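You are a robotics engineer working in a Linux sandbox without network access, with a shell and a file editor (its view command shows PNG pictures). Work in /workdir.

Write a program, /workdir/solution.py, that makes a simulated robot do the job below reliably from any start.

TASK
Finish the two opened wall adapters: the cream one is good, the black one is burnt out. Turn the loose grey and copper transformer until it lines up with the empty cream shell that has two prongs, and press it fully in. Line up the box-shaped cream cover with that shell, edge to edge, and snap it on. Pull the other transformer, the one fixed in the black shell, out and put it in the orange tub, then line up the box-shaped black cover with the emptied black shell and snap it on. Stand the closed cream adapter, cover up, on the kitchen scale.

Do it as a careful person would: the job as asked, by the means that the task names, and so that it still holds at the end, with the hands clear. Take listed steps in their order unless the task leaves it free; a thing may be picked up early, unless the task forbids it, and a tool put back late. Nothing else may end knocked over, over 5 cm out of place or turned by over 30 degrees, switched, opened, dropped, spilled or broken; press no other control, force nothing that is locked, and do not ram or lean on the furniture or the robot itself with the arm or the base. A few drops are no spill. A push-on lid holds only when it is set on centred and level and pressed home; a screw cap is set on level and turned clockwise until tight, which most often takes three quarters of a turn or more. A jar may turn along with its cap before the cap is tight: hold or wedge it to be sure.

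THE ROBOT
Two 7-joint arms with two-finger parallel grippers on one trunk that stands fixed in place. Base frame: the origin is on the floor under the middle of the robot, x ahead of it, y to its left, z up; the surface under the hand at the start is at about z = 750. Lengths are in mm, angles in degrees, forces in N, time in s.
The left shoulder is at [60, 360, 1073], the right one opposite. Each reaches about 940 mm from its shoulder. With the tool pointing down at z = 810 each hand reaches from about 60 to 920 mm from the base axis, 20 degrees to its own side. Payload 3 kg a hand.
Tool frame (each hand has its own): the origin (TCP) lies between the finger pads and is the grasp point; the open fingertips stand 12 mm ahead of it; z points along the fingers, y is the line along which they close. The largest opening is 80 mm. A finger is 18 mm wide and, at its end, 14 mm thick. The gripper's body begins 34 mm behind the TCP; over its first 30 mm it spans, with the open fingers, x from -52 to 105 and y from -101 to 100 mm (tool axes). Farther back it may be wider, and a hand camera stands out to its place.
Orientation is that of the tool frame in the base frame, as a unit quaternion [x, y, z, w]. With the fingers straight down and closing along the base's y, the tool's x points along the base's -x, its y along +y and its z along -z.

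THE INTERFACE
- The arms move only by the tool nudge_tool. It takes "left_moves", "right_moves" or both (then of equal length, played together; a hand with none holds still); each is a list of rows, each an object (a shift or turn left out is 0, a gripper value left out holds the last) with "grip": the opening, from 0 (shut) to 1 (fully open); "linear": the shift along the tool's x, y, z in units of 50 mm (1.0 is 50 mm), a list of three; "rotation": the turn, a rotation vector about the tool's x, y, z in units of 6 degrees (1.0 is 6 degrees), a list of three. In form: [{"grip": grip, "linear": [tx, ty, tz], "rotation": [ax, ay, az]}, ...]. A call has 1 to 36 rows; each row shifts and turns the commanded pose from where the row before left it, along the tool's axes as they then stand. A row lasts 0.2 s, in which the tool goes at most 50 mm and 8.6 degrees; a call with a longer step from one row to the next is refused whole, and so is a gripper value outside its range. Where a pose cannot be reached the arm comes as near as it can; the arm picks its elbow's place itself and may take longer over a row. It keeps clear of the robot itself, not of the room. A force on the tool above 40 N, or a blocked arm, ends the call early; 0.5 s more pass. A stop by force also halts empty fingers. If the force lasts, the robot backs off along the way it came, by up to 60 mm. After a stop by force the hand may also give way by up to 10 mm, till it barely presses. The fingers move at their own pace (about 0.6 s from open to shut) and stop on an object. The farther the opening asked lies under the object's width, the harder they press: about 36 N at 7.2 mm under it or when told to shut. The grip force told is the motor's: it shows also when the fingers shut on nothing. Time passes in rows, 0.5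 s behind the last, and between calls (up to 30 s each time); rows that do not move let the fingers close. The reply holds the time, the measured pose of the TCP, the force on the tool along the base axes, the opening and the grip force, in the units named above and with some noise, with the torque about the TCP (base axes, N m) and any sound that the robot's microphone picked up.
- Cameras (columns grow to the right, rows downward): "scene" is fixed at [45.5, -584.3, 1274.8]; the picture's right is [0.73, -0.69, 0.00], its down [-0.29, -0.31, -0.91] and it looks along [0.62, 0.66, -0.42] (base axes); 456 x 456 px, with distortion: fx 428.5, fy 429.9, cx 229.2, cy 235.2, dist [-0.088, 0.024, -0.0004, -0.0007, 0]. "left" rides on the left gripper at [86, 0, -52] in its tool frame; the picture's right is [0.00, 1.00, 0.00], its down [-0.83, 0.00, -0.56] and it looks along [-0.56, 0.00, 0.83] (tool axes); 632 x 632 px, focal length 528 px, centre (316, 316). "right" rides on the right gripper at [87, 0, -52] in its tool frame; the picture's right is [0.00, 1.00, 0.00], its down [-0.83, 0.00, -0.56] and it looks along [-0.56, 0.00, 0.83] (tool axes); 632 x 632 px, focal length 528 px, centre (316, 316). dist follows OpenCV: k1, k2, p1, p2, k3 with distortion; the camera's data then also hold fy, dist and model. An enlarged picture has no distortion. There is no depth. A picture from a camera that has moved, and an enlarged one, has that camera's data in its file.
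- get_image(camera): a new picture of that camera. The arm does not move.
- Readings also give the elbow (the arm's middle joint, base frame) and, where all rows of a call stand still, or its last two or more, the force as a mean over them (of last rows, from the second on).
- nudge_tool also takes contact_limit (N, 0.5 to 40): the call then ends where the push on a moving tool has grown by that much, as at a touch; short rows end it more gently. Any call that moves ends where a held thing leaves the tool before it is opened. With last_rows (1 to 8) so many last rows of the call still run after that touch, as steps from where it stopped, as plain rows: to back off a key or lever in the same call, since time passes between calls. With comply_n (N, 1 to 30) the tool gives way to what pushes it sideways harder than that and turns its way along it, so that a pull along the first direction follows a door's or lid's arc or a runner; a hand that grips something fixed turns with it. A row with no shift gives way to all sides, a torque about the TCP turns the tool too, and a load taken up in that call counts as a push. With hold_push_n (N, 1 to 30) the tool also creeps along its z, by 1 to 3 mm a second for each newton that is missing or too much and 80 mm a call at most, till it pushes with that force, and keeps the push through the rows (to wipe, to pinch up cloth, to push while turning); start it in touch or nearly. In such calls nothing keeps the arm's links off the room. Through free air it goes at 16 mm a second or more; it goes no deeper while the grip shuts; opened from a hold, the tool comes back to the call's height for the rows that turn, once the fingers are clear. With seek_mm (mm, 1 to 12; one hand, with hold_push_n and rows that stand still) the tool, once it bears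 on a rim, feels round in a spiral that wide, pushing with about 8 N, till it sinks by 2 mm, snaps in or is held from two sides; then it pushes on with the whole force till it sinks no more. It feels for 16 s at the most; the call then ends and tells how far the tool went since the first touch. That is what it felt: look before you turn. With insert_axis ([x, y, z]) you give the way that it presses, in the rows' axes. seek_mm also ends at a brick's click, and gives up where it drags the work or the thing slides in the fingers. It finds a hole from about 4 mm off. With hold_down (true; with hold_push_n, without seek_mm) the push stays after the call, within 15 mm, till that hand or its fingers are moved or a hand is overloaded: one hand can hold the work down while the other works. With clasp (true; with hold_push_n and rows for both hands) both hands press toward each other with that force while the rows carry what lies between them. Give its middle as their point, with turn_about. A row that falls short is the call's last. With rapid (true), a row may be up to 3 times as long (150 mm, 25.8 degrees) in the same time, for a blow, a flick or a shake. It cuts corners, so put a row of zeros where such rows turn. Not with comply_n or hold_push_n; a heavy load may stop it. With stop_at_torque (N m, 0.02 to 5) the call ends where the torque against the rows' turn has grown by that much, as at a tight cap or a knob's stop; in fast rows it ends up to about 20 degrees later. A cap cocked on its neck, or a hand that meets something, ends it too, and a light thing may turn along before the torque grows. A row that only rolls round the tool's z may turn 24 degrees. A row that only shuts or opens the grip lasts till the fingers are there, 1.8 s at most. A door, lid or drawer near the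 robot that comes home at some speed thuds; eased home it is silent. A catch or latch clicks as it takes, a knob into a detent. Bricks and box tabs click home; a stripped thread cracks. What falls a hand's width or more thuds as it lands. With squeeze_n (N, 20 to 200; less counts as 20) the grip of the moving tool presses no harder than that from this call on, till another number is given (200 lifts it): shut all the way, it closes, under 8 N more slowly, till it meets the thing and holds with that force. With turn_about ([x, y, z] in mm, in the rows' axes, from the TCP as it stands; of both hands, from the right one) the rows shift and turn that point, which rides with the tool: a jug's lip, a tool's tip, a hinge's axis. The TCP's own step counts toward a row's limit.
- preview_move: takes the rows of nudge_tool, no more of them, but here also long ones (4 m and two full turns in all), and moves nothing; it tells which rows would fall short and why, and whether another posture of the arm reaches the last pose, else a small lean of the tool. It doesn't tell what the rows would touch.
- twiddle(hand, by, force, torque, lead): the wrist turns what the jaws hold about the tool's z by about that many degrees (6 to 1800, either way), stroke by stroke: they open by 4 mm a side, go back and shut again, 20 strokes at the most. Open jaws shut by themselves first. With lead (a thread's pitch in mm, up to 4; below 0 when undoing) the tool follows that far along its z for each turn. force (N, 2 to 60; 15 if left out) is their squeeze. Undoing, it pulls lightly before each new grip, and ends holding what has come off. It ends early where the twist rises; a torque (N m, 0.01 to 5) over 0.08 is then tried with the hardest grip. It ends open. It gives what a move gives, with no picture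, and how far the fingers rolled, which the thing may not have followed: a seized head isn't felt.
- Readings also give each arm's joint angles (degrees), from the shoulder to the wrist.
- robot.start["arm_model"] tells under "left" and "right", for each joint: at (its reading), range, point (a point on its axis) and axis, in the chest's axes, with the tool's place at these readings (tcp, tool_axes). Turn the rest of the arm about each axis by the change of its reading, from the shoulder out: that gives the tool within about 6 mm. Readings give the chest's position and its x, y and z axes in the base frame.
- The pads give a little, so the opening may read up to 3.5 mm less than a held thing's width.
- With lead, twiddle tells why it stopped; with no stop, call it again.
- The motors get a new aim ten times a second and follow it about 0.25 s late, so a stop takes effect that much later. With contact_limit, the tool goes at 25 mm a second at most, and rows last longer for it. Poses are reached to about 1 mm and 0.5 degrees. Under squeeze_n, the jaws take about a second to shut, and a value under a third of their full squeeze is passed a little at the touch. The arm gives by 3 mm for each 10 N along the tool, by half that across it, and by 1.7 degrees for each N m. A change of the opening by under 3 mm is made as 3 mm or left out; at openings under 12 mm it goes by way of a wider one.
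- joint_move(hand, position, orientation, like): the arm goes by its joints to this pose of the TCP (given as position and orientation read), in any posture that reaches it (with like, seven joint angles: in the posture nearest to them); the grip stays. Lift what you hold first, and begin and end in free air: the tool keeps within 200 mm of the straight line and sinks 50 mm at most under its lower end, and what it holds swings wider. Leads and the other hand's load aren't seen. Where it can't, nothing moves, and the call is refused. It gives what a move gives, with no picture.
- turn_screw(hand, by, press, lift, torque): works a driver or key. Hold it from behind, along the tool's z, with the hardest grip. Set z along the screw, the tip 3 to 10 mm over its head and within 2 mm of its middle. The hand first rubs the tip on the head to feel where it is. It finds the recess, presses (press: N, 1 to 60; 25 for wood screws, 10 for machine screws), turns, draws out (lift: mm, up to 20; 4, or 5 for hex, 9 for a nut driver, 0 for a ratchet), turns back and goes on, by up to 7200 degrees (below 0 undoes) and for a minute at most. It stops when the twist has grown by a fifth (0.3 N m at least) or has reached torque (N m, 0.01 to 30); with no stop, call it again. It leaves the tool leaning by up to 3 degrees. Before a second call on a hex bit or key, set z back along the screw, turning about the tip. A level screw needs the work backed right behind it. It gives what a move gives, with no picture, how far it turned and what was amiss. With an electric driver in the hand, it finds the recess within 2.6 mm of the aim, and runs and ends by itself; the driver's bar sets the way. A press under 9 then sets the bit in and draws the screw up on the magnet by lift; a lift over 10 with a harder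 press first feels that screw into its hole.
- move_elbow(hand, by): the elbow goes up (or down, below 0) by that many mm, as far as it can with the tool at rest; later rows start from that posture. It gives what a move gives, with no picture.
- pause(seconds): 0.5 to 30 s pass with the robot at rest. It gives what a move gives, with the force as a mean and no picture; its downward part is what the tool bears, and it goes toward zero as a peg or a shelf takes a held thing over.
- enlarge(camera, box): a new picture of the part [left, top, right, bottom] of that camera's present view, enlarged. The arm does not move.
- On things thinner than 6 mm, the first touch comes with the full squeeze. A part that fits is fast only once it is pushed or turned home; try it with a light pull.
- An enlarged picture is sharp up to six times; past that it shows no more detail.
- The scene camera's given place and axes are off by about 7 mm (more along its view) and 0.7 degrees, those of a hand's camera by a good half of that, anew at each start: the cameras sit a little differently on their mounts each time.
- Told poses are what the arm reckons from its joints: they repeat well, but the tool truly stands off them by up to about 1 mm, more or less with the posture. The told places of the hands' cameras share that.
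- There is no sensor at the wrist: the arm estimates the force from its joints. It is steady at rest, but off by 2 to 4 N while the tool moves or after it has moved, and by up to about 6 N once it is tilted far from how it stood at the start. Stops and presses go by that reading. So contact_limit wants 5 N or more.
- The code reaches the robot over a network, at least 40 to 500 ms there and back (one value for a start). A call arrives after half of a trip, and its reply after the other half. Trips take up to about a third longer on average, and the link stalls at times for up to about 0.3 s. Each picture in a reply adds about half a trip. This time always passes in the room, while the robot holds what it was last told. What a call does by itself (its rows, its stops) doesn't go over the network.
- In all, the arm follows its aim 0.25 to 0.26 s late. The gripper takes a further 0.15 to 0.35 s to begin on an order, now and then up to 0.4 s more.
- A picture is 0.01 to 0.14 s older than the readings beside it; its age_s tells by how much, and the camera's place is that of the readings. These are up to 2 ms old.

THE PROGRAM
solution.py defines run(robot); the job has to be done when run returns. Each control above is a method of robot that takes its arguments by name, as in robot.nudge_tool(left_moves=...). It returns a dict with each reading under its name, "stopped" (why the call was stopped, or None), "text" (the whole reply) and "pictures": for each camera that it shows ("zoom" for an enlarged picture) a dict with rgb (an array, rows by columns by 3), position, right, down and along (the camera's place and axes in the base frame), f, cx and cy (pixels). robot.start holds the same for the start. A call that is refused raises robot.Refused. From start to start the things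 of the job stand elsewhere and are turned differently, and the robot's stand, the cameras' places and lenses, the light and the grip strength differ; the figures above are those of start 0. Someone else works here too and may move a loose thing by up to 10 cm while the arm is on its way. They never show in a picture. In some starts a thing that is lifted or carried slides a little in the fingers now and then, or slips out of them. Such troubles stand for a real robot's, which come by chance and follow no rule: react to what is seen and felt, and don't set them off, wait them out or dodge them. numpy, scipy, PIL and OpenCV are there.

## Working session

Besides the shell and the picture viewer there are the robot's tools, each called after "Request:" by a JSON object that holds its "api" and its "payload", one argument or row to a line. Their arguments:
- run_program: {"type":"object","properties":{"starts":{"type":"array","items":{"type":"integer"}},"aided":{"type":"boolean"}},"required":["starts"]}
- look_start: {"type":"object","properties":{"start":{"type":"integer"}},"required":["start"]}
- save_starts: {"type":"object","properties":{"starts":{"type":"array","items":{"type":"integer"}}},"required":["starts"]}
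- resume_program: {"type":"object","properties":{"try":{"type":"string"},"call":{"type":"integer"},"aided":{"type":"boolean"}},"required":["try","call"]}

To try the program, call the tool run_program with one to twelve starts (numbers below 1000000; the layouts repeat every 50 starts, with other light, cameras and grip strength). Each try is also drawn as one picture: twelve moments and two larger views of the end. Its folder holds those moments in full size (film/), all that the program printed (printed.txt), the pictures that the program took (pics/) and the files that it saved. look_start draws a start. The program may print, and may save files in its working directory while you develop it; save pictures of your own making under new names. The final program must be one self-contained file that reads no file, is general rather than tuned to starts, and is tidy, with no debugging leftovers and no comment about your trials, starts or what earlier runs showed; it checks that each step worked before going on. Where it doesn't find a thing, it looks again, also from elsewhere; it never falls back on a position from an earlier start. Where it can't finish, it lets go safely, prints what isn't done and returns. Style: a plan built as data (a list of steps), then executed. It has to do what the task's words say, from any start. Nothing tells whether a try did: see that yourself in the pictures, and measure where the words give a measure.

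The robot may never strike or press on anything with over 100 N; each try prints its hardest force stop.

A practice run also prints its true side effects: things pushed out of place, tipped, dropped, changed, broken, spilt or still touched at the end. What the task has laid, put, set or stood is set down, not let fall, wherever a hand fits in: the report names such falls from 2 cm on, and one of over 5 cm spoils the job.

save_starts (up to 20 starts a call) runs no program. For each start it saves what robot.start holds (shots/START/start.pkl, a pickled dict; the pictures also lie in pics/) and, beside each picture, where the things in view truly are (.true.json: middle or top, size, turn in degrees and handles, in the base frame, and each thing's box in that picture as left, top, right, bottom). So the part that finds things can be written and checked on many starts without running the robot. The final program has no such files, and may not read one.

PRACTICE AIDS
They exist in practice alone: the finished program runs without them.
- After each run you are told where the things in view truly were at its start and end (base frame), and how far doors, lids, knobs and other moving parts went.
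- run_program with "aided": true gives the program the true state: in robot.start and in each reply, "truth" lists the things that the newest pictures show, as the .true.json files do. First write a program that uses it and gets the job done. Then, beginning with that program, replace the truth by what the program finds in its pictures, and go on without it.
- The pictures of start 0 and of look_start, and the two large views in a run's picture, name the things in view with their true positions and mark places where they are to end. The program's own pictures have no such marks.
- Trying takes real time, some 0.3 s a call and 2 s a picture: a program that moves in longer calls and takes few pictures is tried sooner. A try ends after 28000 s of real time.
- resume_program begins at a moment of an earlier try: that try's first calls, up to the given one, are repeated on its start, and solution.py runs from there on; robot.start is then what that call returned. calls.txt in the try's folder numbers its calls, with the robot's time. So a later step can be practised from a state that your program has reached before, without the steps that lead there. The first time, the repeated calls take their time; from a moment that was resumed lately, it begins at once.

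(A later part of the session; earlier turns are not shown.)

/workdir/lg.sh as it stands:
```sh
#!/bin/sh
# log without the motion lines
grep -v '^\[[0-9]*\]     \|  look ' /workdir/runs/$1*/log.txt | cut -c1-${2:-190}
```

Request:
{"api": "run_program", "payload": {
  "starts": [1,2,3,5],
  "aided": true
}}

```text
start 1: the program ran to its end; ended at 423 s after 257 calls; force stops 1, the hardest at 40 N; side effects: black adapter was pushed out of place; black adapter core is still touched; picture: runs/021_start1/film.png
truly, at the start (base frame, mm): adapter transformer middle [461.0, -262.0, 769.0], turned 6.0 degrees; cream adapter shell top [660.0, -116.0, 753.0], turned 17.0 degrees; wall adapter middle [650.0, -112.0, 761.0], turned 17.0 degrees; adapter transformer middle [608.0, 73.0, 772.0], turned -90.0 degrees; copper tub middle [830.0, 310.0, 782.0], turned -88.0 degrees; wall adapter middle [607.0, 78.0, 761.0], turned -90.0 degrees; kitchen scale pan top [838.0, 100.0, 768.0], turned -90.0 degrees; adapter cover middle [600.0, 220.0, 765.0], turned -90.0 degrees; adapter cover middle [620.0, -320.0, 765.0], turned -90.0 degrees; kitchen scale tare button middle [734.0, 45.0, 769.0], slid to -0.0 (shut 0.0, open 2.0); bundled power cord middle [768.0, -102.0, 763.0], turned -90.0 degrees; kitchen scale middle [820.0, 100.0, 759.0], turned -90.0 degrees; small copper coil middle [870.0, 340.0, 760.0], turned -90.0 degrees; boards tub middle [834.0, 500.0, 782.0], turned -92.0 degrees
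truly, at the end (base frame, mm): cream adapter shell top [660.0, -114.0, 753.0], turned 17.0 degrees; wall adapter middle [650.0, -110.0, 761.0], turned 17.0 degrees; adapter transformer middle [562.0, 34.0, 787.0], turned -111.0 degrees; copper tub middle [830.0, 310.0, 782.0], turned -88.0 degrees; wall adapter middle [599.0, 80.0, 761.0], turned -38.0 degrees; kitchen scale pan top [838.0, 100.0, 768.0], turned -90.0 degrees; adapter cover middle [660.0, -114.0, 787.0], turned 17.0 degrees; adapter cover middle [600.0, 220.0, 765.0], turned -90.0 degrees; bundled power cord middle [768.0, -102.0, 763.0], turned -90.0 degrees; kitchen scale middle [820.0, 100.0, 759.0], turned -90.0 degrees; power lead middle [864.0, -51.0, 767.0]; cord strain relief middle [919.0, -47.0, 818.0], turned -81.0 degrees; inner power wire middle [956.0, -50.0, 820.0]
truly, parts that move: kitchen scale tare button slides from 0 (shut) to 2 (open) mm: -0 at the start, -0 to -0 on the way, -0 at the end
Trouble (press the loose transformer into the cream shell): the loose transformer did not snap home.
Trouble (press the loose transformer into the cream shell): the loose transformer did not snap home.
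Trouble (press the loose transformer into the cream shell): the right hand did not get where it was sent (stopped in row 7 (right hand): the force on the tool passed its limit at 40 N (the readings are from after the stop); the commanded pose is now the measured one).
Trouble (pull the transformer out of the black shell): the left hand did not get where it was sent (out of reach).
Trouble (pull the transformer out of the black shell): the left hand did not get where it was sent (out of reach).
Trouble (pull the transformer out of the black shell): the left hand did not get where it was sent (out of reach).
Trouble (pull the transformer out of the black shell): the left hand did not get where it was sent (out of reach).
Trouble (let go): the left hand did not get where it was sent (out of reach).
Not done: pull the transformer out of the black shell; put that transformer in the orange tub; snap the black cover on; stand the black adapter as it stood; stand the cream adapter on the scale; take the hands away.
calls 257 pics 48 robot s 422.8 real s 490

start 2: the program ran to its end; ended at 255 s after 160 calls; force stops 2, the hardest at 40 N; side effects: none; picture: runs/021_start2/film.png
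truly, at the start (base frame, mm): adapter transformer middle [494.0, 26.0, 769.0], turned 61.0 degrees; cream adapter shell top [723.0, -378.0, 753.0], turned -178.0 degrees; wall adapter middle [731.0, -384.0, 761.0], turned -178.0 degrees; adapter transformer middle [608.0, 23.0, 772.0], turned -90.0 degrees; copper tub middle [830.0, 260.0, 782.0], turned -88.0 degrees; wall adapter middle [607.0, 28.0, 761.0], turned -90.0 degrees; kitchen scale pan top [838.0, 50.0, 768.0], turned -90.0 degrees; adapter cover middle [600.0, 170.0, 765.0], turned -90.0 degrees; small copper coil middle [870.0, 290.0, 760.0], turned -90.0 degrees; kitchen scale tare button middle [734.0, -5.0, 769.0], slid to -0.0 (shut 0.0, open 2.0); kitchen scale middle [820.0, 50.0, 759.0], turned -90.0 degrees; adapter cover middle [620.0, -370.0, 765.0], turned -90.0 degrees; boards tub middle [834.0, 450.0, 782.0], turned -92.0 degrees; small circuit board middle [870.0, 450.0, 761.0], turned -78.0 degrees
truly, at the end (base frame, mm): adapter transformer middle [726.0, -385.0, 772.0], turned -177.0 degrees; cream adapter shell top [723.0, -378.0, 753.0], turned -177.0 degrees; wall adapter middle [731.0, -384.0, 761.0], turned -177.0 degrees; adapter transformer middle [608.0, 23.0, 772.0], turned -90.0 degrees; copper tub middle [830.0, 260.0, 782.0], turned -88.0 degrees; wall adapter middle [607.0, 28.0, 761.0], turned -90.0 degrees; kitchen scale pan top [838.0, 50.0, 768.0], turned -90.0 degrees; adapter cover middle [620.0, -370.0, 765.0], turned -90.0 degrees
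truly, parts that move: kitchen scale tare button slides from 0 (shut) to 2 (open) mm: -0 at the start, -0 to -0 on the way, -0 at the end
Trouble (press the loose transformer into the cream shell): the loose transformer slipped out of the fingers.
Trouble (press the loose transformer into the cream shell): the loose transformer slipped out of the fingers.
Trouble (press the loose transformer into the cream shell): the right hand did not get where it was sent (stopped in row 2 (right hand): the force on the tool passed its limit at 40 N (the readings are from after the stop); the commanded pose is now the measured one).
Trouble (press the loose transformer into the cream shell): the loose transformer could not be brought to its place.
Not done: press the loose transformer into the cream shell; snap the cream cover on; pull the transformer out of the black shell; put that transformer in the orange tub; snap the black cover on; stand the black adapter as it stood; stand the cream adapter on the scale; take the hands away.
calls 160 pics 52 robot s 255.1 real s 298

start 3: the program ran to its end; ended at 354 s after 250 calls; force stops 1, the hardest at 40 N; side effects: black adapter was pushed out of place; picture: runs/021_start3/film.png
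truly, at the start (base frame, mm): adapter transformer middle [438.0, -120.0, 769.0], turned -154.0 degrees; cream adapter shell top [692.0, -280.0, 753.0], turned 3.0 degrees; wall adapter middle [684.0, -274.0, 761.0], turned 3.0 degrees; adapter transformer middle [558.0, 73.0, 772.0], turned -90.0 degrees; copper tub middle [780.0, 310.0, 782.0], turned -88.0 degrees; wall adapter middle [557.0, 78.0, 761.0], turned -90.0 degrees; kitchen scale pan top [788.0, 100.0, 768.0], turned -90.0 degrees; adapter cover middle [570.0, -320.0, 765.0], turned -90.0 degrees; adapter cover middle [550.0, 220.0, 765.0], turned -90.0 degrees; bundled power cord middle [718.0, -102.0, 763.0], turned -90.0 degrees; kitchen scale tare button middle [684.0, 45.0, 769.0], slid to -0.0 (shut 0.0, open 2.0); kitchen scale middle [770.0, 100.0, 759.0], turned -90.0 degrees; gold cable connector middle [823.0, -322.0, 756.0], turned -167.0 degrees; antenna cable end middle [860.0, -305.0, 761.0]
truly, at the end (base frame, mm): cream adapter shell top [693.0, -280.0, 753.0], turned 3.0 degrees; wall adapter middle [684.0, -274.0, 761.0], turned 3.0 degrees; adapter transformer middle [467.0, -37.0, 769.0], turned -88.0 degrees; copper tub middle [780.0, 310.0, 782.0], turned -88.0 degrees; wall adapter middle [551.0, 78.0, 761.0], turned -52.0 degrees; adapter cover middle [550.0, 220.0, 765.0], turned -90.0 degrees; adapter cover middle [693.0, -280.0, 787.0], turned 4.0 degrees
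truly, parts that move: kitchen scale tare button slides from 0 (shut) to 2 (open) mm: -0 at the start, -0 to -0 on the way, -0 at the end
Trouble (press the loose transformer into the cream shell): the right hand did not get where it was sent (stopped in row 1 (right hand): the force on the tool passed its limit at 40 N (the readings are from after the stop); the commanded pose is now the measured one).
Trouble (pull the transformer out of the black shell): the burnt transformer does not sit properly in the fingers.
Trouble (pull the transformer out of the black shell): the burnt transformer does not come to rest at the right height.
Trouble (pull the transformer out of the black shell): the burnt transformer does not come to rest at the right height.
Trouble (pull the transformer out of the black shell): the burnt transformer does not come to rest at the right height.
Not done: pull the transformer out of the black shell; put that transformer in the orange tub; snap the black cover on; stand the black adapter as it stood; stand the cream adapter on the scale; take the hands away.
calls 250 pics 53 robot s 353.8 real s 469

start 5: the program ran to its end; ended at 311 s after 159 calls; force stops 0; side effects: black adapter was pushed out of place; picture: runs/021_start5/film.png
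truly, at the start (base frame, mm): adapter transformer middle [737.0, -241.0, 769.0], turned -165.0 degrees; cream adapter shell top [524.0, -165.0, 753.0], turned 55.0 degrees; wall adapter middle [514.0, -168.0, 761.0], turned 55.0 degrees; adapter transformer middle [608.0, 123.0, 772.0], turned -90.0 degrees; copper tub middle [830.0, 360.0, 782.0], turned -88.0 degrees; wall adapter middle [607.0, 128.0, 761.0], turned -90.0 degrees; kitchen scale pan top [838.0, 150.0, 768.0], turned -90.0 degrees; adapter cover middle [620.0, -270.0, 765.0], turned -90.0 degrees; adapter cover middle [600.0, 270.0, 765.0], turned -90.0 degrees; bundled power cord middle [768.0, -53.0, 763.0], turned -90.0 degrees; kitchen scale tare button middle [734.0, 95.0, 769.0], slid to -0.0 (shut 0.0, open 2.0); kitchen scale middle [820.0, 150.0, 759.0], turned -90.0 degrees; gold cable connector middle [873.0, -272.0, 756.0], turned -167.0 degrees
truly, at the end (base frame, mm): cream adapter shell top [525.0, -163.0, 753.0], turned 56.0 degrees; wall adapter middle [515.0, -166.0, 761.0], turned 56.0 degrees; adapter transformer middle [553.0, -2.0, 769.0], turned -60.0 degrees; copper tub middle [830.0, 360.0, 782.0], turned -88.0 degrees; wall adapter middle [602.0, 130.0, 761.0], turned -55.0 degrees; kitchen scale pan top [838.0, 150.0, 768.0], turned -90.0 degrees; adapter cover middle [600.0, 270.0, 765.0], turned -90.0 degrees; adapter cover middle [525.0, -163.0, 787.0], turned 56.0 degrees
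truly, parts that move: kitchen scale tare button slides from 0 (shut) to 2 (open) mm: -0 at the start, -0 to -0 on the way, -0 at the end
Trouble (pull the transformer out of the black shell): there is no room to set the burnt transformer down.
Trouble (pull the transformer out of the black shell): there is no room to set the burnt transformer down.
Trouble (pull the transformer out of the black shell): there is no room to set the burnt transformer down.
Trouble (pull the transformer out of the black shell): there is no room to set the burnt transformer down.
Not done: pull the transformer out of the black shell; put that transformer in the orange tub; snap the black cover on; stand the black adapter as it stood; stand the cream adapter on the scale; take the hands away.
calls 159 pics 37 robot s 310.6 real s 362
```

```bash
cd /workdir && ./lg.sh 021_start1 170 | sed -n '8,200p'; awk -F'[][]' '$2>=56 && $2<=76' runs/021_start1/log.txt | grep '^\[[0-9]*\]     ' | cut -c1-130
```

```text
[33]   REC v015 cream cover True (623.9 -315.9 750.0 y-90.2 l0.0) moved 3.7 0.2 ERR(-4.1 3.9 0.0 y-0.2) tilt0 0.97/1.0 0.70/1.0 0.0s
[43]   CAL 5 [-1.6 -2.5  2.2] [ 0.35  0.05 -0.25] (620.7 -319.4 750.0 y-90.1 l0.0) misfit 0.20
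[43] STEP press the loose transformer into the cream shell t 98.3 cpu 29
[46]   REC v021 loose transformer True (465.6 -268.4 750.0 y6.3 l0.0) moved 4.5 0.0 ERR(0.9 1.1 0.0 y0.3) tilt0 0.88/0.9 0.67/0.9 0.1s
[53]   LOAD v022 loose transformer change [-0.4  0.8  0.4] [-0.1  0.   0.3] ERR(-0.1 1.3 0.6 y-0.1) tilt1 0.82/0.8
[53]   REC v022 cream shell True (660.8 -115.3 750.0 y16.9 l0.0) moved 7.1 0.1 ERR(1.4 0.2 0.0 y-0.1) tilt0 0.91/0.9 0.82/0.8 0.0s
[55]   LOAD v023 loose transformer change [-0.3 -0.4 -0.3] [-0.2  0.  -0. ] ERR(0.4 0.9 -0.1 y0.0) tilt1 0.84/0.8
[62]   REC v024 loose transformer True (661.6 -114.9 753.0 y16.9 l0.0) moved 0.9 0.0 ERR(1.0 1.6 -1.0 y-0.1) tilt0 0.77/0.9 0.58/0.9 0.1s
[77] PRINT Trouble (press the loose transformer into the cream shell): the loose transformer did not snap home.
[80]   REC v025 loose transformer True (664.5 -114.3 753.0 y16.9 l0.0) moved 2.9 0.0 ERR(1.0 2.3 -1.0 y-0.1) tilt0 0.78/0.9 0.59/0.9 0.1s
[87]   LOAD v026 loose transformer change [0.5 0.3 0.7] [-0.6  0.   0.7] ERR(-0.3 1.9 -0.9 y0.6) tilt3 0.73/0.9 0.72/0.9 0.34/0.9 0.46/0.8 0.58/0.9 0.34/0.9 0.50/0.9 0.64
[87]   REC v026 cream shell True (660.8 -114.5 750.0 y16.6 l0.0) moved 0.8 0.3 ERR(1.3 -0.0 0.0 y-0.4) tilt0 0.89/0.9 0.82/0.8 0.1s
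[89]   LOAD v027 loose transformer change [-0.6 -0.2 -0.2] [-0.1 -0.   0.2] ERR(-0.5 1.9 -0.5 y0.8) tilt3 0.73/0.9 0.71/0.9 0.63/0.8 0.52/0.9 0.60/0.9 0.54/0.9 0.54/0.9 0
[96]   REC v028 loose transformer True (662.9 -113.6 753.0 y17.6 l0.0) moved 2.4 0.9 ERR(0.4 2.2 -1.0 y0.6) tilt0 0.78/0.9 0.58/0.9 0.1s
[113] PRINT Trouble (press the loose transformer into the cream shell): the loose transformer did not snap home.
[116]   REC v029 loose transformer True (665.3 -112.5 753.0 y17.5 l0.0) moved 2.6 0.0 ERR(0.5 1.2 -1.0 y0.5) tilt0 0.79/0.9 0.57/0.9 0.1s
[123]   LOAD v030 loose transformer change [-0.1  0.1  0.6] [-0.3  0.   0.4] ERR(-0.2 1.5 -0.4 y0.4) tilt2 0.75/0.8 0.76/0.8 0.61/0.8 0.49/0.7 0.48/0.9 0.38/0.9 0.43/0.9 
[123]   REC v030 cream shell True (661.3 -114.3 750.0 y16.6 l0.0) moved 0.6 0.0 ERR(0.9 0.3 0.0 y-0.4) tilt0 0.88/0.9 0.80/0.9 0.1s
[125]   LOAD v031 loose transformer change [ 0.1 -0.6  0. ] [ 0.2 -0.  -0.1] ERR(0.5 1.1 0.2 y0.3) tilt2 0.79/0.8
[132]   REC v032 loose transformer True (663.5 -112.8 753.0 y16.9 l0.0) moved 2.6 0.3 ERR(0.8 1.8 -1.0 y-0.1) tilt0 0.78/0.9 0.58/0.9 0.1s
[136] PRINT Trouble (press the loose transformer into the cream shell): the right hand did not get where it was sent (stopped in row 7 (right hand): the force on the tool
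[140]   REC v033 loose transformer True (663.6 -113.0 753.0 y16.9 l0.0) moved 0.2 0.0 ERR(0.9 1.6 -1.0 y-0.1) tilt0 0.78/0.9 0.44/0.9 0.1s
[147]   LOAD v034 loose transformer change [-0.2 -0.2  1.8] [ 0.3 -0.   1.4] ERR(-0.3 1.9 0.6 y0.9) tilt3 0.63/0.8 0.66/0.8 0.48/0.9 0.58/0.7 0.43/0.9 0.42/0.9 0.35/0.9 0
[147]   REC v034 cream shell True (659.9 -114.3 750.0 y16.7 l0.0) moved 1.4 0.1 ERR(0.5 0.5 0.0 y-0.3) tilt0 0.83/0.7 0.73/0.7 0.48/0.9 0.45/0.8 0.32/0.9 0.34/0.9 0.23/0.
[149]   LOAD v035 loose transformer change [-0.  -0.1 -0.8] [-0.3 -0.   0.5] ERR(-0.1 0.7 0.1 y1.4) tilt3 0.73/0.8 0.66/0.8 0.54/0.8 0.60/0.7 0.50/0.9 0.49/0.9 0.56/0.8 0
[156]   REC v036 loose transformer True (660.8 -113.9 753.0 y15.6 l0.0) moved 1.0 1.1 ERR(1.1 0.8 -1.0 y0.6) tilt0 0.76/0.9 0.43/0.9 0.18/0.9 0.11/0.9 0.06/0.9 0.08/0.8 0
[169]   REC v037 open cream adapter True (661.9 -114.3 750.0 y16.8 l0.0) moved 2.0 0.1 ERR(1.4 0.1 0.0 y-0.2) tilt0 0.88/0.9 0.71/0.9 0.1s
[169] STEP snap the cream cover on t 272.7 cpu 35
[172]   REC v038 cream cover True (621.0 -319.3 750.0 y-90.1 l0.0) moved 0.3 0.1 ERR(-0.7 1.0 0.0 y-0.1) tilt0 0.96/1.0 0.79/1.0 0.1s
[179]   LOAD v039 cream cover change [ 0.6 -0.2 -0.1] [-0.5  0.   0.1] ERR(0.8 0.7 -0.2 y-0.3) tilt0 0.91/0.6 0.90/0.6 0.73/0.6 0.41/0.6 0.90/0.6 0.60/0.8 0.61/0.6 0.78/0
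[179]   REC v039 open cream adapter True (661.2 -114.2 750.0 y16.8 l0.0) moved 0.7 0.0 ERR(0.8 0.5 0.0 y-0.2) tilt0 0.77/0.5 0.59/0.5 0.24/0.8 0.25/0.9 0.47/0.6 0.39/0.6 
[181]   LOAD v040 cream cover change [-0.1  0.4 -0.4] [-0.3 -0.  -0.1] ERR(0.1 0.6 -0.5 y-0.4) tilt0 0.90/0.6 0.90/0.6 0.64/0.6 0.59/0.6 0.89/0.6 0.67/0.8 0.60/0.6 0.73/0
[188]   REC v041 cream cover True (660.5 -113.0 772.0 y16.9 l0.0) moved 1.3 0.1 ERR(0.8 0.8 -1.0 y-0.1) tilt0 0.84/1.0 0.70/1.0 0.18/0.9 0.15/0.9 0.18/0.9 0.15/0.9 0.17/0
[202]   REC v042 cream adapter True (660.8 -113.7 750.0 y16.7 l0.0) moved 0.6 0.1 ERR(1.2 -0.2 0.0 y-0.3) tilt0 0.97/0.9 0.71/0.9 0.1s
[202] STEP pull the transformer out of the black shell t 327.2 cpu 38
[205]   REC v043 open black adapter True (599.6 68.7 750.0 y-90.8 l0.0) moved 8.1 0.6 ERR(1.3 -0.9 0.0 y-0.8) tilt0 0.84/0.9 0.72/0.9 0.1s
[208]   REC v044 open black adapter True (600.0 68.8 750.0 y-91.0 l0.0) moved 0.4 0.2 ERR(1.2 -0.5 0.0 y-1.0) tilt0 0.86/0.9 0.73/0.9 0.1s
[215]   LOAD v045 open black adapter change [-0.1  0.8  0.6] [ 0.7  0.  -1.8] ERR(0.0 -0.4 -0.2 y-2.0) tilt2 0.74/0.9 0.70/0.9 0.55/0.7 0.54/0.9 0.67/0.9 0.43/0.9 0.52/0.
[222]   REC v046 open black adapter True (600.2 68.3 750.0 y-38.5 l0.0) moved 0.6 1.5 ERR(0.2 -0.7 0.0 y-1.5) tilt0 0.86/0.9 0.72/0.9 0.1s
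[226]   REC v047 open black adapter True (601.7 70.7 750.0 y-37.4 l0.0) moved 2.8 1.1 ERR(-0.0 2.1 0.0 y-0.4) tilt0 0.72/0.9 0.64/0.9 0.12/0.0 0.06/0.0 0.25/0.9 0.30/0.9 
[233]   REC v048 open black adapter True (599.5 68.4 750.0 y-38.4 l0.0) moved 3.3 1.0 ERR(0.2 -1.9 0.0 y-1.4) tilt0 0.71/0.9 0.59/0.9 0.56/0.9 0.70/0.9 0.09/0.7 0.07/0.8 
[253] PRINT Trouble (pull the transformer out of the black shell): the left hand did not get where it was sent (out of reach).
[254] PRINT Trouble (pull the transformer out of the black shell): the left hand did not get where it was sent (out of reach).
[255] PRINT Trouble (pull the transformer out of the black shell): the left hand did not get where it was sent (out of reach).
[256] PRINT Trouble (pull the transformer out of the black shell): the left hand did not get where it was sent (out of reach).
[257] PRINT Trouble (let go): the left hand did not get where it was sent (out of reach).
[257] PRINT Not done: pull the transformer out of the black shell; put that transformer in the orange tub; snap the black cover on; stand the black adapter as it stood; s
[56]     r 1  (662.9 -117.2 830.1 y106.6 l0.8) F [-0.5, -0.1, -1.3] w 43.8 j7 -82.3 
[57]     r 2 7 (664.5 -117.6 799.7 y106.6 l0.8) F [-0.9, -0.1, -0.2] w 43.8 j7 -82.1 
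[58]     r 1 7 (660.8 -116.1 796.6 y106.7 l0.8) F [-0.4, 0.7, -1.4] w 43.8 j7 -81.8 
[59]     r 8 6 (661.1 -116.5 793.7 y106.7 l0.6) F [0.1, -0.3, -1.4] w 43.8 j7 -81.7 ["stopped in row 5 (right hand): the force on 
[60]     r 1  (661.3 -116.4 793.8 y106.7 l0.6) F [0.3, -0.2, 1.1] w 57.7 j7 -81.7 
[61]     r 4  (661.8 -117.4 858.6 y106.7 l0.6) F [-0.5, 0.6, -0.1] w 57.7 j7 -82.1 
[63]     r 1  (661.2 -114.7 828.1 y106.7 l0.1) F [-1.0, 0.7, -0.2] w 57.7 j7 -81.0 
[64]     r 1  (661.2 -114.8 828.2 y106.7 l0.1) F [-1.1, 0.7, -0.1] w 0.0 j7 -81.1 
[65]     r 1  (661.7 -114.6 811.4 y106.7 l0.1) F [-1.7, 0.5, 0.5] w 0.0 j7 -80.9 
[66]     r 9 6 (662.5 -114.3 804.3 y106.7 l0.1) F [-0.6, -0.1, 0.7] w 0.0 j7 -80.8 ["stopped in row 6 (right hand): the force on t
[67]     r 1  (661.9 -114.7 804.6 y106.7 l0.0) F [-2.4, -1.1, 6.5] w 0.0 j7 -80.8 
[68]     r 1  (662.3 -114.5 804.6 y106.7 l0.0) F [-3.5, -1.8, 10.5] w 0.0 j7 -80.7 
[69]     r 1  (662.4 -114.4 804.4 y106.7 l0.1) F [-3.3, -0.2, 13.5] w 0.0 j7 -80.8 
[70]     r 1  (662.6 -114.4 804.4 y106.7 l0.2) F [-3.2, -0.5, 18.9] w 0.0 j7 -80.7 
[71]     r 1  (662.9 -114.3 804.3 y106.7 l0.4) F [-3.6, -0.8, 20.8] w 0.0 j7 -80.7 
[72]     r 1  (663.5 -114.3 804.3 y106.7 l0.4) F [-4.3, -1.0, 22.7] w 0.0 j7 -80.8 
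[73]     r 1  (663.8 -114.3 804.3 y106.6 l0.4) F [-3.5, -1.0, 25.8] w 0.0 j7 -80.7 
[74]     r 1  (663.9 -114.3 804.3 y106.6 l0.5) F [-1.9, -0.6, 27.1] w 0.0 j7 -80.7 
[75]     r 1  (664.0 -114.2 804.3 y106.6 l0.7) F [-2.3, -0.8, 28.9] w 0.0 j7 -80.7 
[76]     r 1  (664.3 -113.9 804.3 y106.6 l0.6) F [-4.1, -1.5, 32.9] w 0.0 j7 -80.7 
```

```bash
cd /workdir && ./lg.sh 021_start2 170 | sed -n '8,200p'
```

```text
[33]   REC v015 cream cover True (624.7 -366.1 750.0 y-89.8 l0.0) moved 3.0 0.1 ERR(-3.9 4.7 0.0 y0.2) tilt0 0.97/1.0 0.69/1.0 0.0s
[43]   CAL 5 [ 2.2 -1.2  0.5] [ 0.7  -0.38  0.21] (620.1 -368.6 750.0 y-90.1 l0.0) misfit 0.27
[43] STEP press the loose transformer into the cream shell t 87.4 cpu 29
[46]   REC v021 loose transformer True (501.6 26.3 750.0 y60.6 l0.0) moved 8.3 0.1 ERR(0.9 1.5 0.0 y-0.4) tilt0 0.87/0.9 0.75/0.9 0.1s
[52] PRINT Trouble (press the loose transformer into the cream shell): the loose transformer slipped out of the fingers.
[55]   REC v022 loose transformer True (570.4 -57.5 750.0 y62.1 l0.0) moved 49.6 40.8 ERR(0.9 1.7 0.0 y0.1) tilt0 -0.01/0.9 -0.00/0.9 0.83/0.9 0.66/0.9 0.31/0.6 0.33/0.6 
[58]   REC v023 loose transformer True (570.7 -57.3 750.0 y61.9 l0.0) moved 0.3 0.2 ERR(1.2 1.5 0.0 y-0.1) tilt0 0.87/0.9 0.74/0.9 0.1s
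[64] PRINT Trouble (press the loose transformer into the cream shell): the loose transformer slipped out of the fingers.
[67]   REC v024 loose transformer True (639.9 -180.7 750.0 y112.5 l0.0) moved 33.3 12.1 ERR(1.6 -0.2 0.0 y0.5) tilt0 0.35/0.9 0.35/0.9 0.82/0.9 0.78/0.9 0.40/0.9 0.35/0.9
[70]   REC v025 loose transformer True (639.0 -181.0 750.0 y112.3 l0.0) moved 1.0 0.2 ERR(1.7 0.8 0.0 y0.3) tilt0 0.80/0.9 0.71/0.9 0.1s
[77]   LOAD v026 loose transformer change [-0.2  0.7  0.5] [ 1.  -0.  -1.1] ERR(0.2 -0.1 -0.7 y-1.0) tilt2 0.75/0.9 0.75/0.9 0.58/0.8 0.44/0.9 0.57/0.9 0.50/0.9 0.43/0.9 
[77]   REC v026 cream shell True (723.0 -376.8 750.0 y-178.1 l0.0) moved 6.6 0.4 ERR(-0.3 -1.0 0.0 y-0.1) tilt0 0.82/0.8 0.77/0.9 0.85/0.8 0.77/0.9 0.22/0.7 0.19/0.6 0.13
[79]   LOAD v027 loose transformer change [ 0.1 -0.6 -0.1] [-1.  -0.  -0.1] ERR(-0.4 -1.4 0.0 y-1.1) tilt2 0.76/0.9 0.81/0.9
[86]   REC v028 loose transformer True (722.4 -375.5 753.0 y-177.3 l0.0) moved 1.5 0.8 ERR(0.1 -1.7 -1.0 y-0.3) tilt0 0.77/0.9 0.57/0.9 0.12/0.4 0.19/0.5 0.18/0.9 0.08/0.
[98] PRINT Trouble (press the loose transformer into the cream shell): the right hand did not get where it was sent (stopped in row 2 (right hand): the force on the tool 
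[102]   REC v029 loose transformer False (722.4 -375.5 753.0 y-177.3 l0.0) moved 0.0 0.0 ERR(0.1 -1.7 0.0 y-0.3) tilt0 0.58/0.9 0.48/0.9 0.10/0.8 0.11/0.9 0.02/0.9 0.17/0
[105]   REC v030 loose transformer False (722.4 -375.5 753.0 y-177.3 l0.0) moved 0.0 0.0 ERR(0.1 -1.7 0.0 y-0.3) tilt0 0.47/0.8 0.31/0.9 0.18/0.9 0.27/0.9 0.10/0.9 0.14/0
[107]   REC v031 loose transformer False (722.4 -375.5 753.0 y-177.3 l0.0) moved 0.0 0.0 ERR(0.1 -1.7 0.0 y-0.3) tilt0 0.52/0.9 0.37/0.9 0.19/0.9 0.21/0.9 0.16/0.9 0.19/0
[109]   REC v032 loose transformer True (722.5 -377.5 753.0 y-178.0 l0.0) moved 2.0 0.7 ERR(0.1 0.3 0.0 y-1.0) tilt0 0.74/0.4 0.60/0.3 0.26/0.8 0.36/0.7 0.29/0.9 0.27/0.8
[112]   REC v033 loose transformer False (722.5 -377.5 753.0 y-178.0 l0.0) moved 0.0 0.0 ERR(0.1 0.3 0.0 y-1.0) tilt0 0.59/0.9 0.48/0.9 0.09/0.8 0.10/0.9 0.02/0.9 0.17/0.
[115]   REC v034 loose transformer False (722.5 -377.5 753.0 y-178.0 l0.0) moved 0.0 0.0 ERR(0.1 0.3 0.0 y-1.0) tilt0 0.50/0.9 0.35/0.9 0.21/0.9 0.28/0.9 0.04/0.8 0.08/0.
[117]   REC v035 loose transformer False (722.5 -377.5 753.0 y-178.0 l0.0) moved 0.0 0.0 ERR(0.1 0.3 0.0 y-1.0) tilt0 0.55/0.9 0.34/0.9 0.18/0.9 0.20/0.9 0.18/0.9 0.23/0.
[119]   REC v036 loose transformer True (722.4 -377.5 753.0 y-178.2 l0.0) moved 0.1 0.2 ERR(0.2 0.3 0.0 y-1.2) tilt0 0.80/0.4 0.63/0.4 0.1s
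[122]   REC v037 loose transformer False (722.4 -377.5 753.0 y-178.2 l0.0) moved 0.0 0.0 ERR(0.2 0.3 0.0 y-1.2) tilt0 0.56/0.9 0.38/0.9 0.09/0.8 0.10/0.9 0.12/0.9 0.12/0.
[125]   REC v038 loose transformer False (722.4 -377.5 753.0 y-178.2 l0.0) moved 0.0 0.0 ERR(0.2 0.3 0.0 y-1.2) tilt0 0.56/0.8 0.39/0.9 0.17/0.9 0.29/0.9 0.09/0.9 0.09/0.
[127]   REC v039 loose transformer False (722.4 -377.5 753.0 y-178.2 l0.0) moved 0.0 0.0 ERR(0.2 0.3 0.0 y-1.2) tilt0 0.52/0.9 0.38/0.9 0.19/0.9 0.24/0.9 0.15/0.9 0.16/0.
[129]   REC v040 loose transformer True (721.7 -377.3 753.0 y-177.4 l0.0) moved 0.7 0.8 ERR(0.9 0.0 0.0 y-0.4) tilt0 0.77/0.4 0.56/0.4 0.1s
[132]   REC v041 loose transformer False (721.7 -377.3 753.0 y-177.4 l0.0) moved 0.0 0.0 ERR(0.9 0.0 0.0 y-0.4) tilt0 0.44/0.9 0.28/0.9 0.08/0.9 0.11/0.9 0.12/0.9 0.12/0.
[135]   REC v042 loose transformer False (721.7 -377.3 753.0 y-177.4 l0.0) moved 0.0 0.0 ERR(0.9 0.0 0.0 y-0.4) tilt0 0.50/0.8 0.38/0.9 0.21/0.9 0.29/0.9 0.08/0.9 0.11/0.
[137]   REC v043 loose transformer False (721.7 -377.3 753.0 y-177.4 l0.0) moved 0.0 0.0 ERR(0.9 0.0 0.0 y-0.4) tilt0 0.55/0.9 0.38/0.9 0.10/0.9 0.13/0.8 0.18/0.9 0.20/0.
[139]   REC v044 loose transformer True (722.1 -377.2 753.0 y-178.0 l0.0) moved 0.5 0.6 ERR(0.5 -0.0 0.0 y-1.0) tilt0 0.75/0.4 0.65/0.4 0.32/0.8 0.38/0.8 0.20/0.6 0.29/0.
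[142]   REC v045 loose transformer False (722.1 -377.2 753.0 y-178.0 l0.0) moved 0.0 0.0 ERR(0.5 -0.0 0.0 y-1.0) tilt0 0.60/0.9 0.47/0.9 0.10/0.8 0.11/0.9 0.10/0.9 0.11/0
[145]   REC v046 loose transformer False (722.1 -377.2 753.0 y-178.0 l0.0) moved 0.0 0.0 ERR(0.5 -0.0 0.0 y-1.0) tilt0 0.49/0.9 0.29/0.9 0.18/0.9 0.28/0.9 0.08/0.9 0.10/0
[147]   REC v047 loose transformer False (722.1 -377.2 753.0 y-178.0 l0.0) moved 0.0 0.0 ERR(0.5 -0.0 0.0 y-1.0) tilt0 0.55/0.9 0.38/0.9 0.16/0.9 0.18/0.9 0.21/0.9 0.23/0
[149]   REC v048 loose transformer True (722.4 -377.0 753.0 y-177.9 l0.0) moved 0.4 0.1 ERR(0.2 -0.2 0.0 y-0.9) tilt0 0.75/0.4 0.66/0.4 0.30/0.8 0.35/0.7 0.20/0.5 0.25/0.
[152]   REC v049 loose transformer False (722.4 -377.0 753.0 y-177.9 l0.0) moved 0.0 0.0 ERR(0.2 -0.2 0.0 y-0.9) tilt0 0.60/0.9 0.46/0.9 0.10/0.8 0.11/0.9 0.08/0.9 0.16/0
[155]   REC v050 loose transformer False (722.4 -377.0 753.0 y-177.9 l0.0) moved 0.0 0.0 ERR(0.2 -0.2 0.0 y-0.9) tilt0 0.53/0.8 0.33/0.9 0.20/0.9 0.27/0.9 0.09/0.9 0.11/0
[157]   REC v051 loose transformer False (722.4 -377.0 753.0 y-177.9 l0.0) moved 0.0 0.0 ERR(0.2 -0.2 0.0 y-0.9) tilt0 0.52/0.9 0.36/0.9 0.17/0.9 0.23/0.9 0.14/0.9 0.18/0
[159]   REC v052 loose transformer True (722.5 -377.1 753.0 y-177.5 l0.0) moved 0.2 0.3 ERR(0.0 -0.0 0.0 y-0.5) tilt0 0.81/0.4 0.63/0.4 0.1s
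[159] PRINT Trouble (press the loose transformer into the cream shell): the loose transformer could not be brought to its place.
[160] PRINT Not done: press the loose transformer into the cream shell; snap the cream cover on; pull the transformer out of the black shell; put that transformer in the 
```

```bash
cd /workdir && cat > mv.sh <<'EOF'
#!/bin/sh
awk -F'[][]' -v a=$2 -v b=$3 '$2>=a && $2<=b' /workdir/runs/$1*/log.txt | sed 's/stopped in row \([0-9]*\) ([a-z]* hand)/STOP\1/; s/the force on the tool changed by as much as was asked; the commanded pose now lies on the row.s line, as far [a-z ]*/touch/' | cut -c1-${4:-170}
EOF
chmod +x mv.sh; ./mv.sh 021_start2 46 52; ./mv.sh 021_start2 59 64; ./mv.sh 021_start2 86 99;  ./mv.sh 021_start1 128 137;  ./mv.sh 021_start1 233 257 260
```

```text
[46]   look right v021
[46]   REC v021 loose transformer True (501.6 26.3 750.0 y60.6 l0.0) moved 8.3 0.1 ERR(0.9 1.5 0.0 y-0.4) tilt0 0.87/0.9 0.75/0.9 0.1s
[47]     r 1  (501.1 26.3 824.0 y-29.4 l0.3) F [-1.2, 1.3, -1.8] w 58.0 j7 68.5 
[48]     r 1 8 (502.1 26.0 788.9 y-29.4 l0.5) F [-1.2, 0.5, -1.3] w 58.0 j7 68.2 
[49]     r 1  (502.5 26.1 789.8 y-29.5 l0.2) F [-2.2, 0.0, 2.5] w 43.5 j7 68.2 
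[50]     r 2  (502.5 26.2 789.8 y-29.4 l0.2) F [-1.5, 0.0, 2.8] w 43.5 j7 68.2 
[51]     r 3  (501.8 26.5 839.3 y-29.4 l0.3) F [-0.2, 0.7, -5.2] w 43.6 j7 68.6 
[52]     r 23  (581.3 -105.7 843.6 y12.9 l0.5) F [1.0, -1.2, -1.9] w 0.0 j7 13.6 ['STOP9: the held thing left the tool; the commanded pose is now the measured one']
[52] PRINT Trouble (press the loose transformer into the cream shell): the loose transformer slipped out of the fingers.
[59]     r 1  (570.7 -57.4 824.7 y-28.1 l0.2) F [0.1, 1.1, 0.1] w 57.8 j7 57.4 
[60]     r 1 8 (570.3 -57.4 788.1 y-28.1 l0.2) F [-0.2, 0.9, -1.4] w 57.8 j7 57.3 
[61]     r 1  (569.9 -57.8 789.1 y-28.1 l0.3) F [0.2, 2.8, -1.8] w 43.6 j7 57.5 ['STOP1: the force on the tool passed its limit at 40 N (the readings are from after the s
[62]     r 2  (569.9 -57.8 789.1 y-28.1 l0.3) F [-0.3, 2.5, -1.2] w 43.6 j7 57.5 
[63]     r 2  (570.0 -58.1 829.2 y-28.1 l0.3) F [0.6, -0.1, -3.0] w 43.6 j7 57.6 
[64]     r 17  (653.3 -212.4 840.7 y34.6 l0.1) F [-1.9, 0.3, -2.0] w 15.3 j7 -16.7 ['STOP9: the held thing left the tool; the commanded pose is now the measured one']
[64] PRINT Trouble (press the loose transformer into the cream shell): the loose transformer slipped out of the fingers.
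[86]   look right v028
[86]   REC v028 loose transformer True (722.4 -375.5 753.0 y-177.3 l0.0) moved 1.5 0.8 ERR(0.1 -1.7 -1.0 y-0.3) tilt0 0.77/0.9 0.57/0.9 0.12/0.4 0.19/0.5 0.18/0.9 0.08/0.
[87]     r 1  (722.6 -375.8 828.7 y92.6 l0.3) F [0.9, 1.5, -1.6] w 57.6 j7 -85.0 
[88]     r 1  (722.5 -375.7 828.6 y92.6 l0.2) F [0.3, 2.0, -1.0] w 0.0 j7 -85.0 
[89]     r 1  (722.7 -375.9 812.3 y92.6 l0.2) F [0.0, 1.6, -0.2] w 0.0 j7 -84.7 
[90]     r 9 6 (722.6 -376.0 804.8 y92.5 l0.2) F [-2.0, 0.2, -0.3] w 0.0 j7 -84.4 ["STOP6: touch"]
[91]     r 1  (722.6 -375.8 804.7 y92.5 l0.1) F [-1.7, 0.0, 5.0] w 0.0 j7 -84.3 
[92]     r 1  (722.7 -375.8 804.6 y92.4 l0.1) F [-2.6, -0.1, 8.3] w 0.0 j7 -84.3 
[93]     r 1  (722.9 -375.9 804.6 y92.4 l0.0) F [-4.0, 1.1, 12.4] w 0.0 j7 -84.4 
[94]     r 1  (722.9 -375.9 804.5 y92.4 l0.1) F [-4.1, 1.0, 17.2] w 0.0 j7 -84.3 
[95]     r 1  (722.9 -376.0 804.5 y92.4 l0.1) F [-5.1, 1.0, 19.3] w 0.0 j7 -84.3 
[96]     r 1  (722.8 -376.0 804.4 y92.4 l0.3) F [-3.4, 0.8, 20.3] w 0.0 j7 -84.2 
[97]     r 1  (723.1 -376.1 803.8 y92.4 l0.3) F [-4.3, 0.4, 23.4] w 0.0 j7 -84.3 ['heard: snap']
[98]     r 2  (722.8 -376.5 803.9 y92.5 l0.0) F [-1.6, 2.3, -2.2] w 10.0 j7 -84.4 ['STOP2: the force on the tool passed its limit at 40 N (the readings are from after the
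[98] PRINT Trouble (press the loose transformer into the cream shell): the right hand did not get where it was sent (STOP2: the force on the tool passed its limit at 40 N
[99]     r 1  (721.9 -376.2 813.7 y92.5 l0.0) F [-0.5, 0.2, -2.5] w 0.0 j7 -84.5 
[128]     r 1 7 (661.1 -113.8 798.7 y106.3 l0.4) F [-0.4, -1.6, -2.5] w 43.5 j7 -79.2 
[129]     r 8 6 (661.1 -113.6 794.1 y106.2 l0.4) F [-2.5, -0.2, 1.5] w 43.5 j7 -79.1 ["STOP5: touch"]
[130]     r 1  (661.2 -113.7 794.1 y106.3 l0.4) F [-1.9, -0.1, 0.7] w 57.7 j7 -79.1 
[131]     r 4  (660.7 -114.0 859.1 y106.3 l0.5) F [-0.3, -0.9, 1.0] w 57.7 j7 -79.7 
[132]   look right v032
[132]   REC v032 loose transformer True (663.5 -112.8 753.0 y16.9 l0.0) moved 2.6 0.3 ERR(0.8 1.8 -1.0 y-0.1) tilt0 0.78/0.9 0.58/0.9 0.1s
[133]     r 1  (663.8 -112.7 828.4 y106.8 l0.3) F [-0.1, -0.3, 0.7] w 57.7 j7 -79.1 
[134]     r 1  (664.3 -113.1 827.9 y106.7 l0.3) F [-0.9, 0.1, 1.4] w 0.0 j7 -79.1 
[135]     r 1  (663.3 -112.6 812.0 y106.7 l0.3) F [-1.1, 0.7, 1.5] w 0.0 j7 -79.3 
[136]     r 9 6 (664.2 -112.4 804.8 y106.7 l0.2) F [-0.3, 0.2, 0.2] w 9.9 j7 -79.1 ['STOP7: the force on the tool passed its limit at 40 N (the readings are from after th
[136] PRINT Trouble (press the loose transformer into the cream shell): the right hand did not get where it was sent (STOP7: the force on the tool passed its limit at 40 
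[137]     r 1  (663.5 -112.8 813.8 y106.7 l0.2) F [-0.2, 0.3, 1.1] w 0.0 j7 -79.2 
[233]   look left v048
[233]   REC v048 open black adapter True (599.5 68.4 750.0 y-38.4 l0.0) moved 3.3 1.0 ERR(0.2 -1.9 0.0 y-1.4) tilt0 0.71/0.9 0.59/0.9 0.56/0.9 0.70/0.9 0.09/0.7 0.07/0.8 0.04/0.8 0.09/0.8 0.5s
[234]     l 1  (623.1 99.2 809.5 y51.6 l55.1) F [-1.5, 0.6, 0.8] w 63.8 j7 46.6 
[235]     l 1 8 (606.0 75.6 788.6 y51.4 l54.6) F [-2.5, 1.3, 1.7] w 63.8 j7 45.8 
[236]     l 1  (605.6 75.9 788.7 y51.3 l54.7) F [-4.9, 0.7, 1.8] w 45.8 j7 45.9 
[237]     l 2  (605.6 76.0 788.7 y51.3 l54.7) F [-4.9, 1.1, 1.8] w 45.8 j7 45.9 
[238]     r 1  (593.6 58.9 766.5 y52.8 l27.8) F [0.6, -0.5, 7.9] w 61.5 j7 -33.7 
[239]     r 1  (593.7 59.1 766.5 y52.8 l27.8) F [0.0, -0.9, 9.4] w 61.5 j7 -33.7 
[240]     l 1  (605.7 76.2 788.8 y51.4 l54.6) F [-3.2, 2.5, -1.3] w 45.8 j7 45.9 
[241]     r 1  (593.9 59.0 766.5 y52.8 l27.8) F [-0.5, 0.3, 11.7] w 61.5 j7 -33.7 
[242]     l 1  (605.8 75.9 788.9 y51.4 l54.6) F [-2.1, 3.1, -4.8] w 45.8 j7 46.0 
[243]     r 1  (593.9 59.0 766.4 y52.8 l27.9) F [-1.2, -2.1, 13.5] w 61.5 j7 -33.7 
[244]     l 1  (605.9 76.1 789.1 y51.4 l54.5) F [-0.9, 3.2, -7.8] w 45.8 j7 46.1 
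[245]     r 1  (594.0 59.3 766.5 y52.7 l28.1) F [-1.9, -0.5, 15.3] w 61.5 j7 -33.8 
[246]     l 1  (606.0 76.3 789.3 y51.5 l54.3) F [-0.9, 2.4, -10.4] w 45.8 j7 46.2 
[247]     r 1  (594.1 59.3 766.3 y52.7 l28.1) F [-0.1, -0.5, 17.3] w 61.5 j7 -33.8 ['heard: pop']
[248]     l 1  (606.2 75.3 794.2 y51.4 l54.8) F [-1.7, -0.2, -2.0] w 45.8 j7 46.2 
[249]     r 1  (593.8 59.5 766.3 y52.7 l28.1) F [-0.9, 0.8, 0.7] w 80.0 j7 -33.7 
[250]     r 4  (574.1 35.1 814.1 y52.6 l28.2) F [-1.7, 1.7, 0.6] w 80.0 j7 -33.8 
[251]     l 3  (606.0 75.5 835.3 y51.4 l54.8) F [-1.4, 1.0, -1.3] w 45.8 j7 47.8 
[252]     r 15  (399.8 -479.5 1052.0 y0.3 l0.0) F [-2.4, 0.0, 1.2] w 80.0 j7 -11.2 
[253]     l 24  (571.8 30.5 830.2 y-14.0 l54.9) F [0.3, 1.5, -2.0] w 45.8 j7 21.2 ['left hand out of reach, approached as far as the arm can: row 10 (row 10: the arm is stretched; short by 6.0 mm and 6.0 degrees)']
[253] PRINT Trouble (pull the transformer out of the black shell): the left hand did not get where it was sent (out of reach).
[254]     l 19  (570.9 30.1 830.6 y-14.9 l54.6) F [0.6, 0.5, -1.4] w 45.8 j7 20.3 ['left hand out of reach, approached as far as the arm can: row 1 (row 1: the arm is stretched; short by 4.0 mm and 6.0 degrees)']
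[254] PRINT Trouble (pull the transformer out of the black shell): the left hand did not get where it was sent (out of reach).
[255]     l 23  (567.0 29.9 830.6 y-18.5 l54.8) F [1.2, 0.7, -1.2] w 45.8 j7 16.8 ['left hand out of reach, approached as far as the arm can: row 1 (row 1: the arm is stretched; short by 3.0 mm and 4.0 degrees)']
[255] PRINT Trouble (pull the transformer out of the black shell): the left hand did not get where it was sent (out of reach).
[256]     l 26  (564.4 29.9 830.5 y-22.3 l54.6) F [1.4, 0.9, -2.2] w 45.8 j7 13.5 ['left hand out of reach, approached as far as the arm can: row 1 (row 1: the arm is stretched; short by 3.0 mm and 4.0 degrees)']
[256] PRINT Trouble (pull the transformer out of the black shell): the left hand did not get where it was sent (out of reach).
[257]     l 14 6 (562.2 31.4 804.3 y-22.3 l54.7) F [0.1, 1.6, 2.5] w 45.8 j7 11.8 ['left hand out of reach, approached as far as the arm can: row 8 (row 8: the arm is stretched; short by 5.0 mm and 0.0 degrees)']
[257] PRINT Trouble (let go): the left hand did not get where it was sent (out of reach).
[257] PRINT Not done: pull the transformer out of the black shell; put that transformer in the orange tub; snap the black cover on; stand the black adapter as it stood; stand the cream adapter on the scale; take the hands away.
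```

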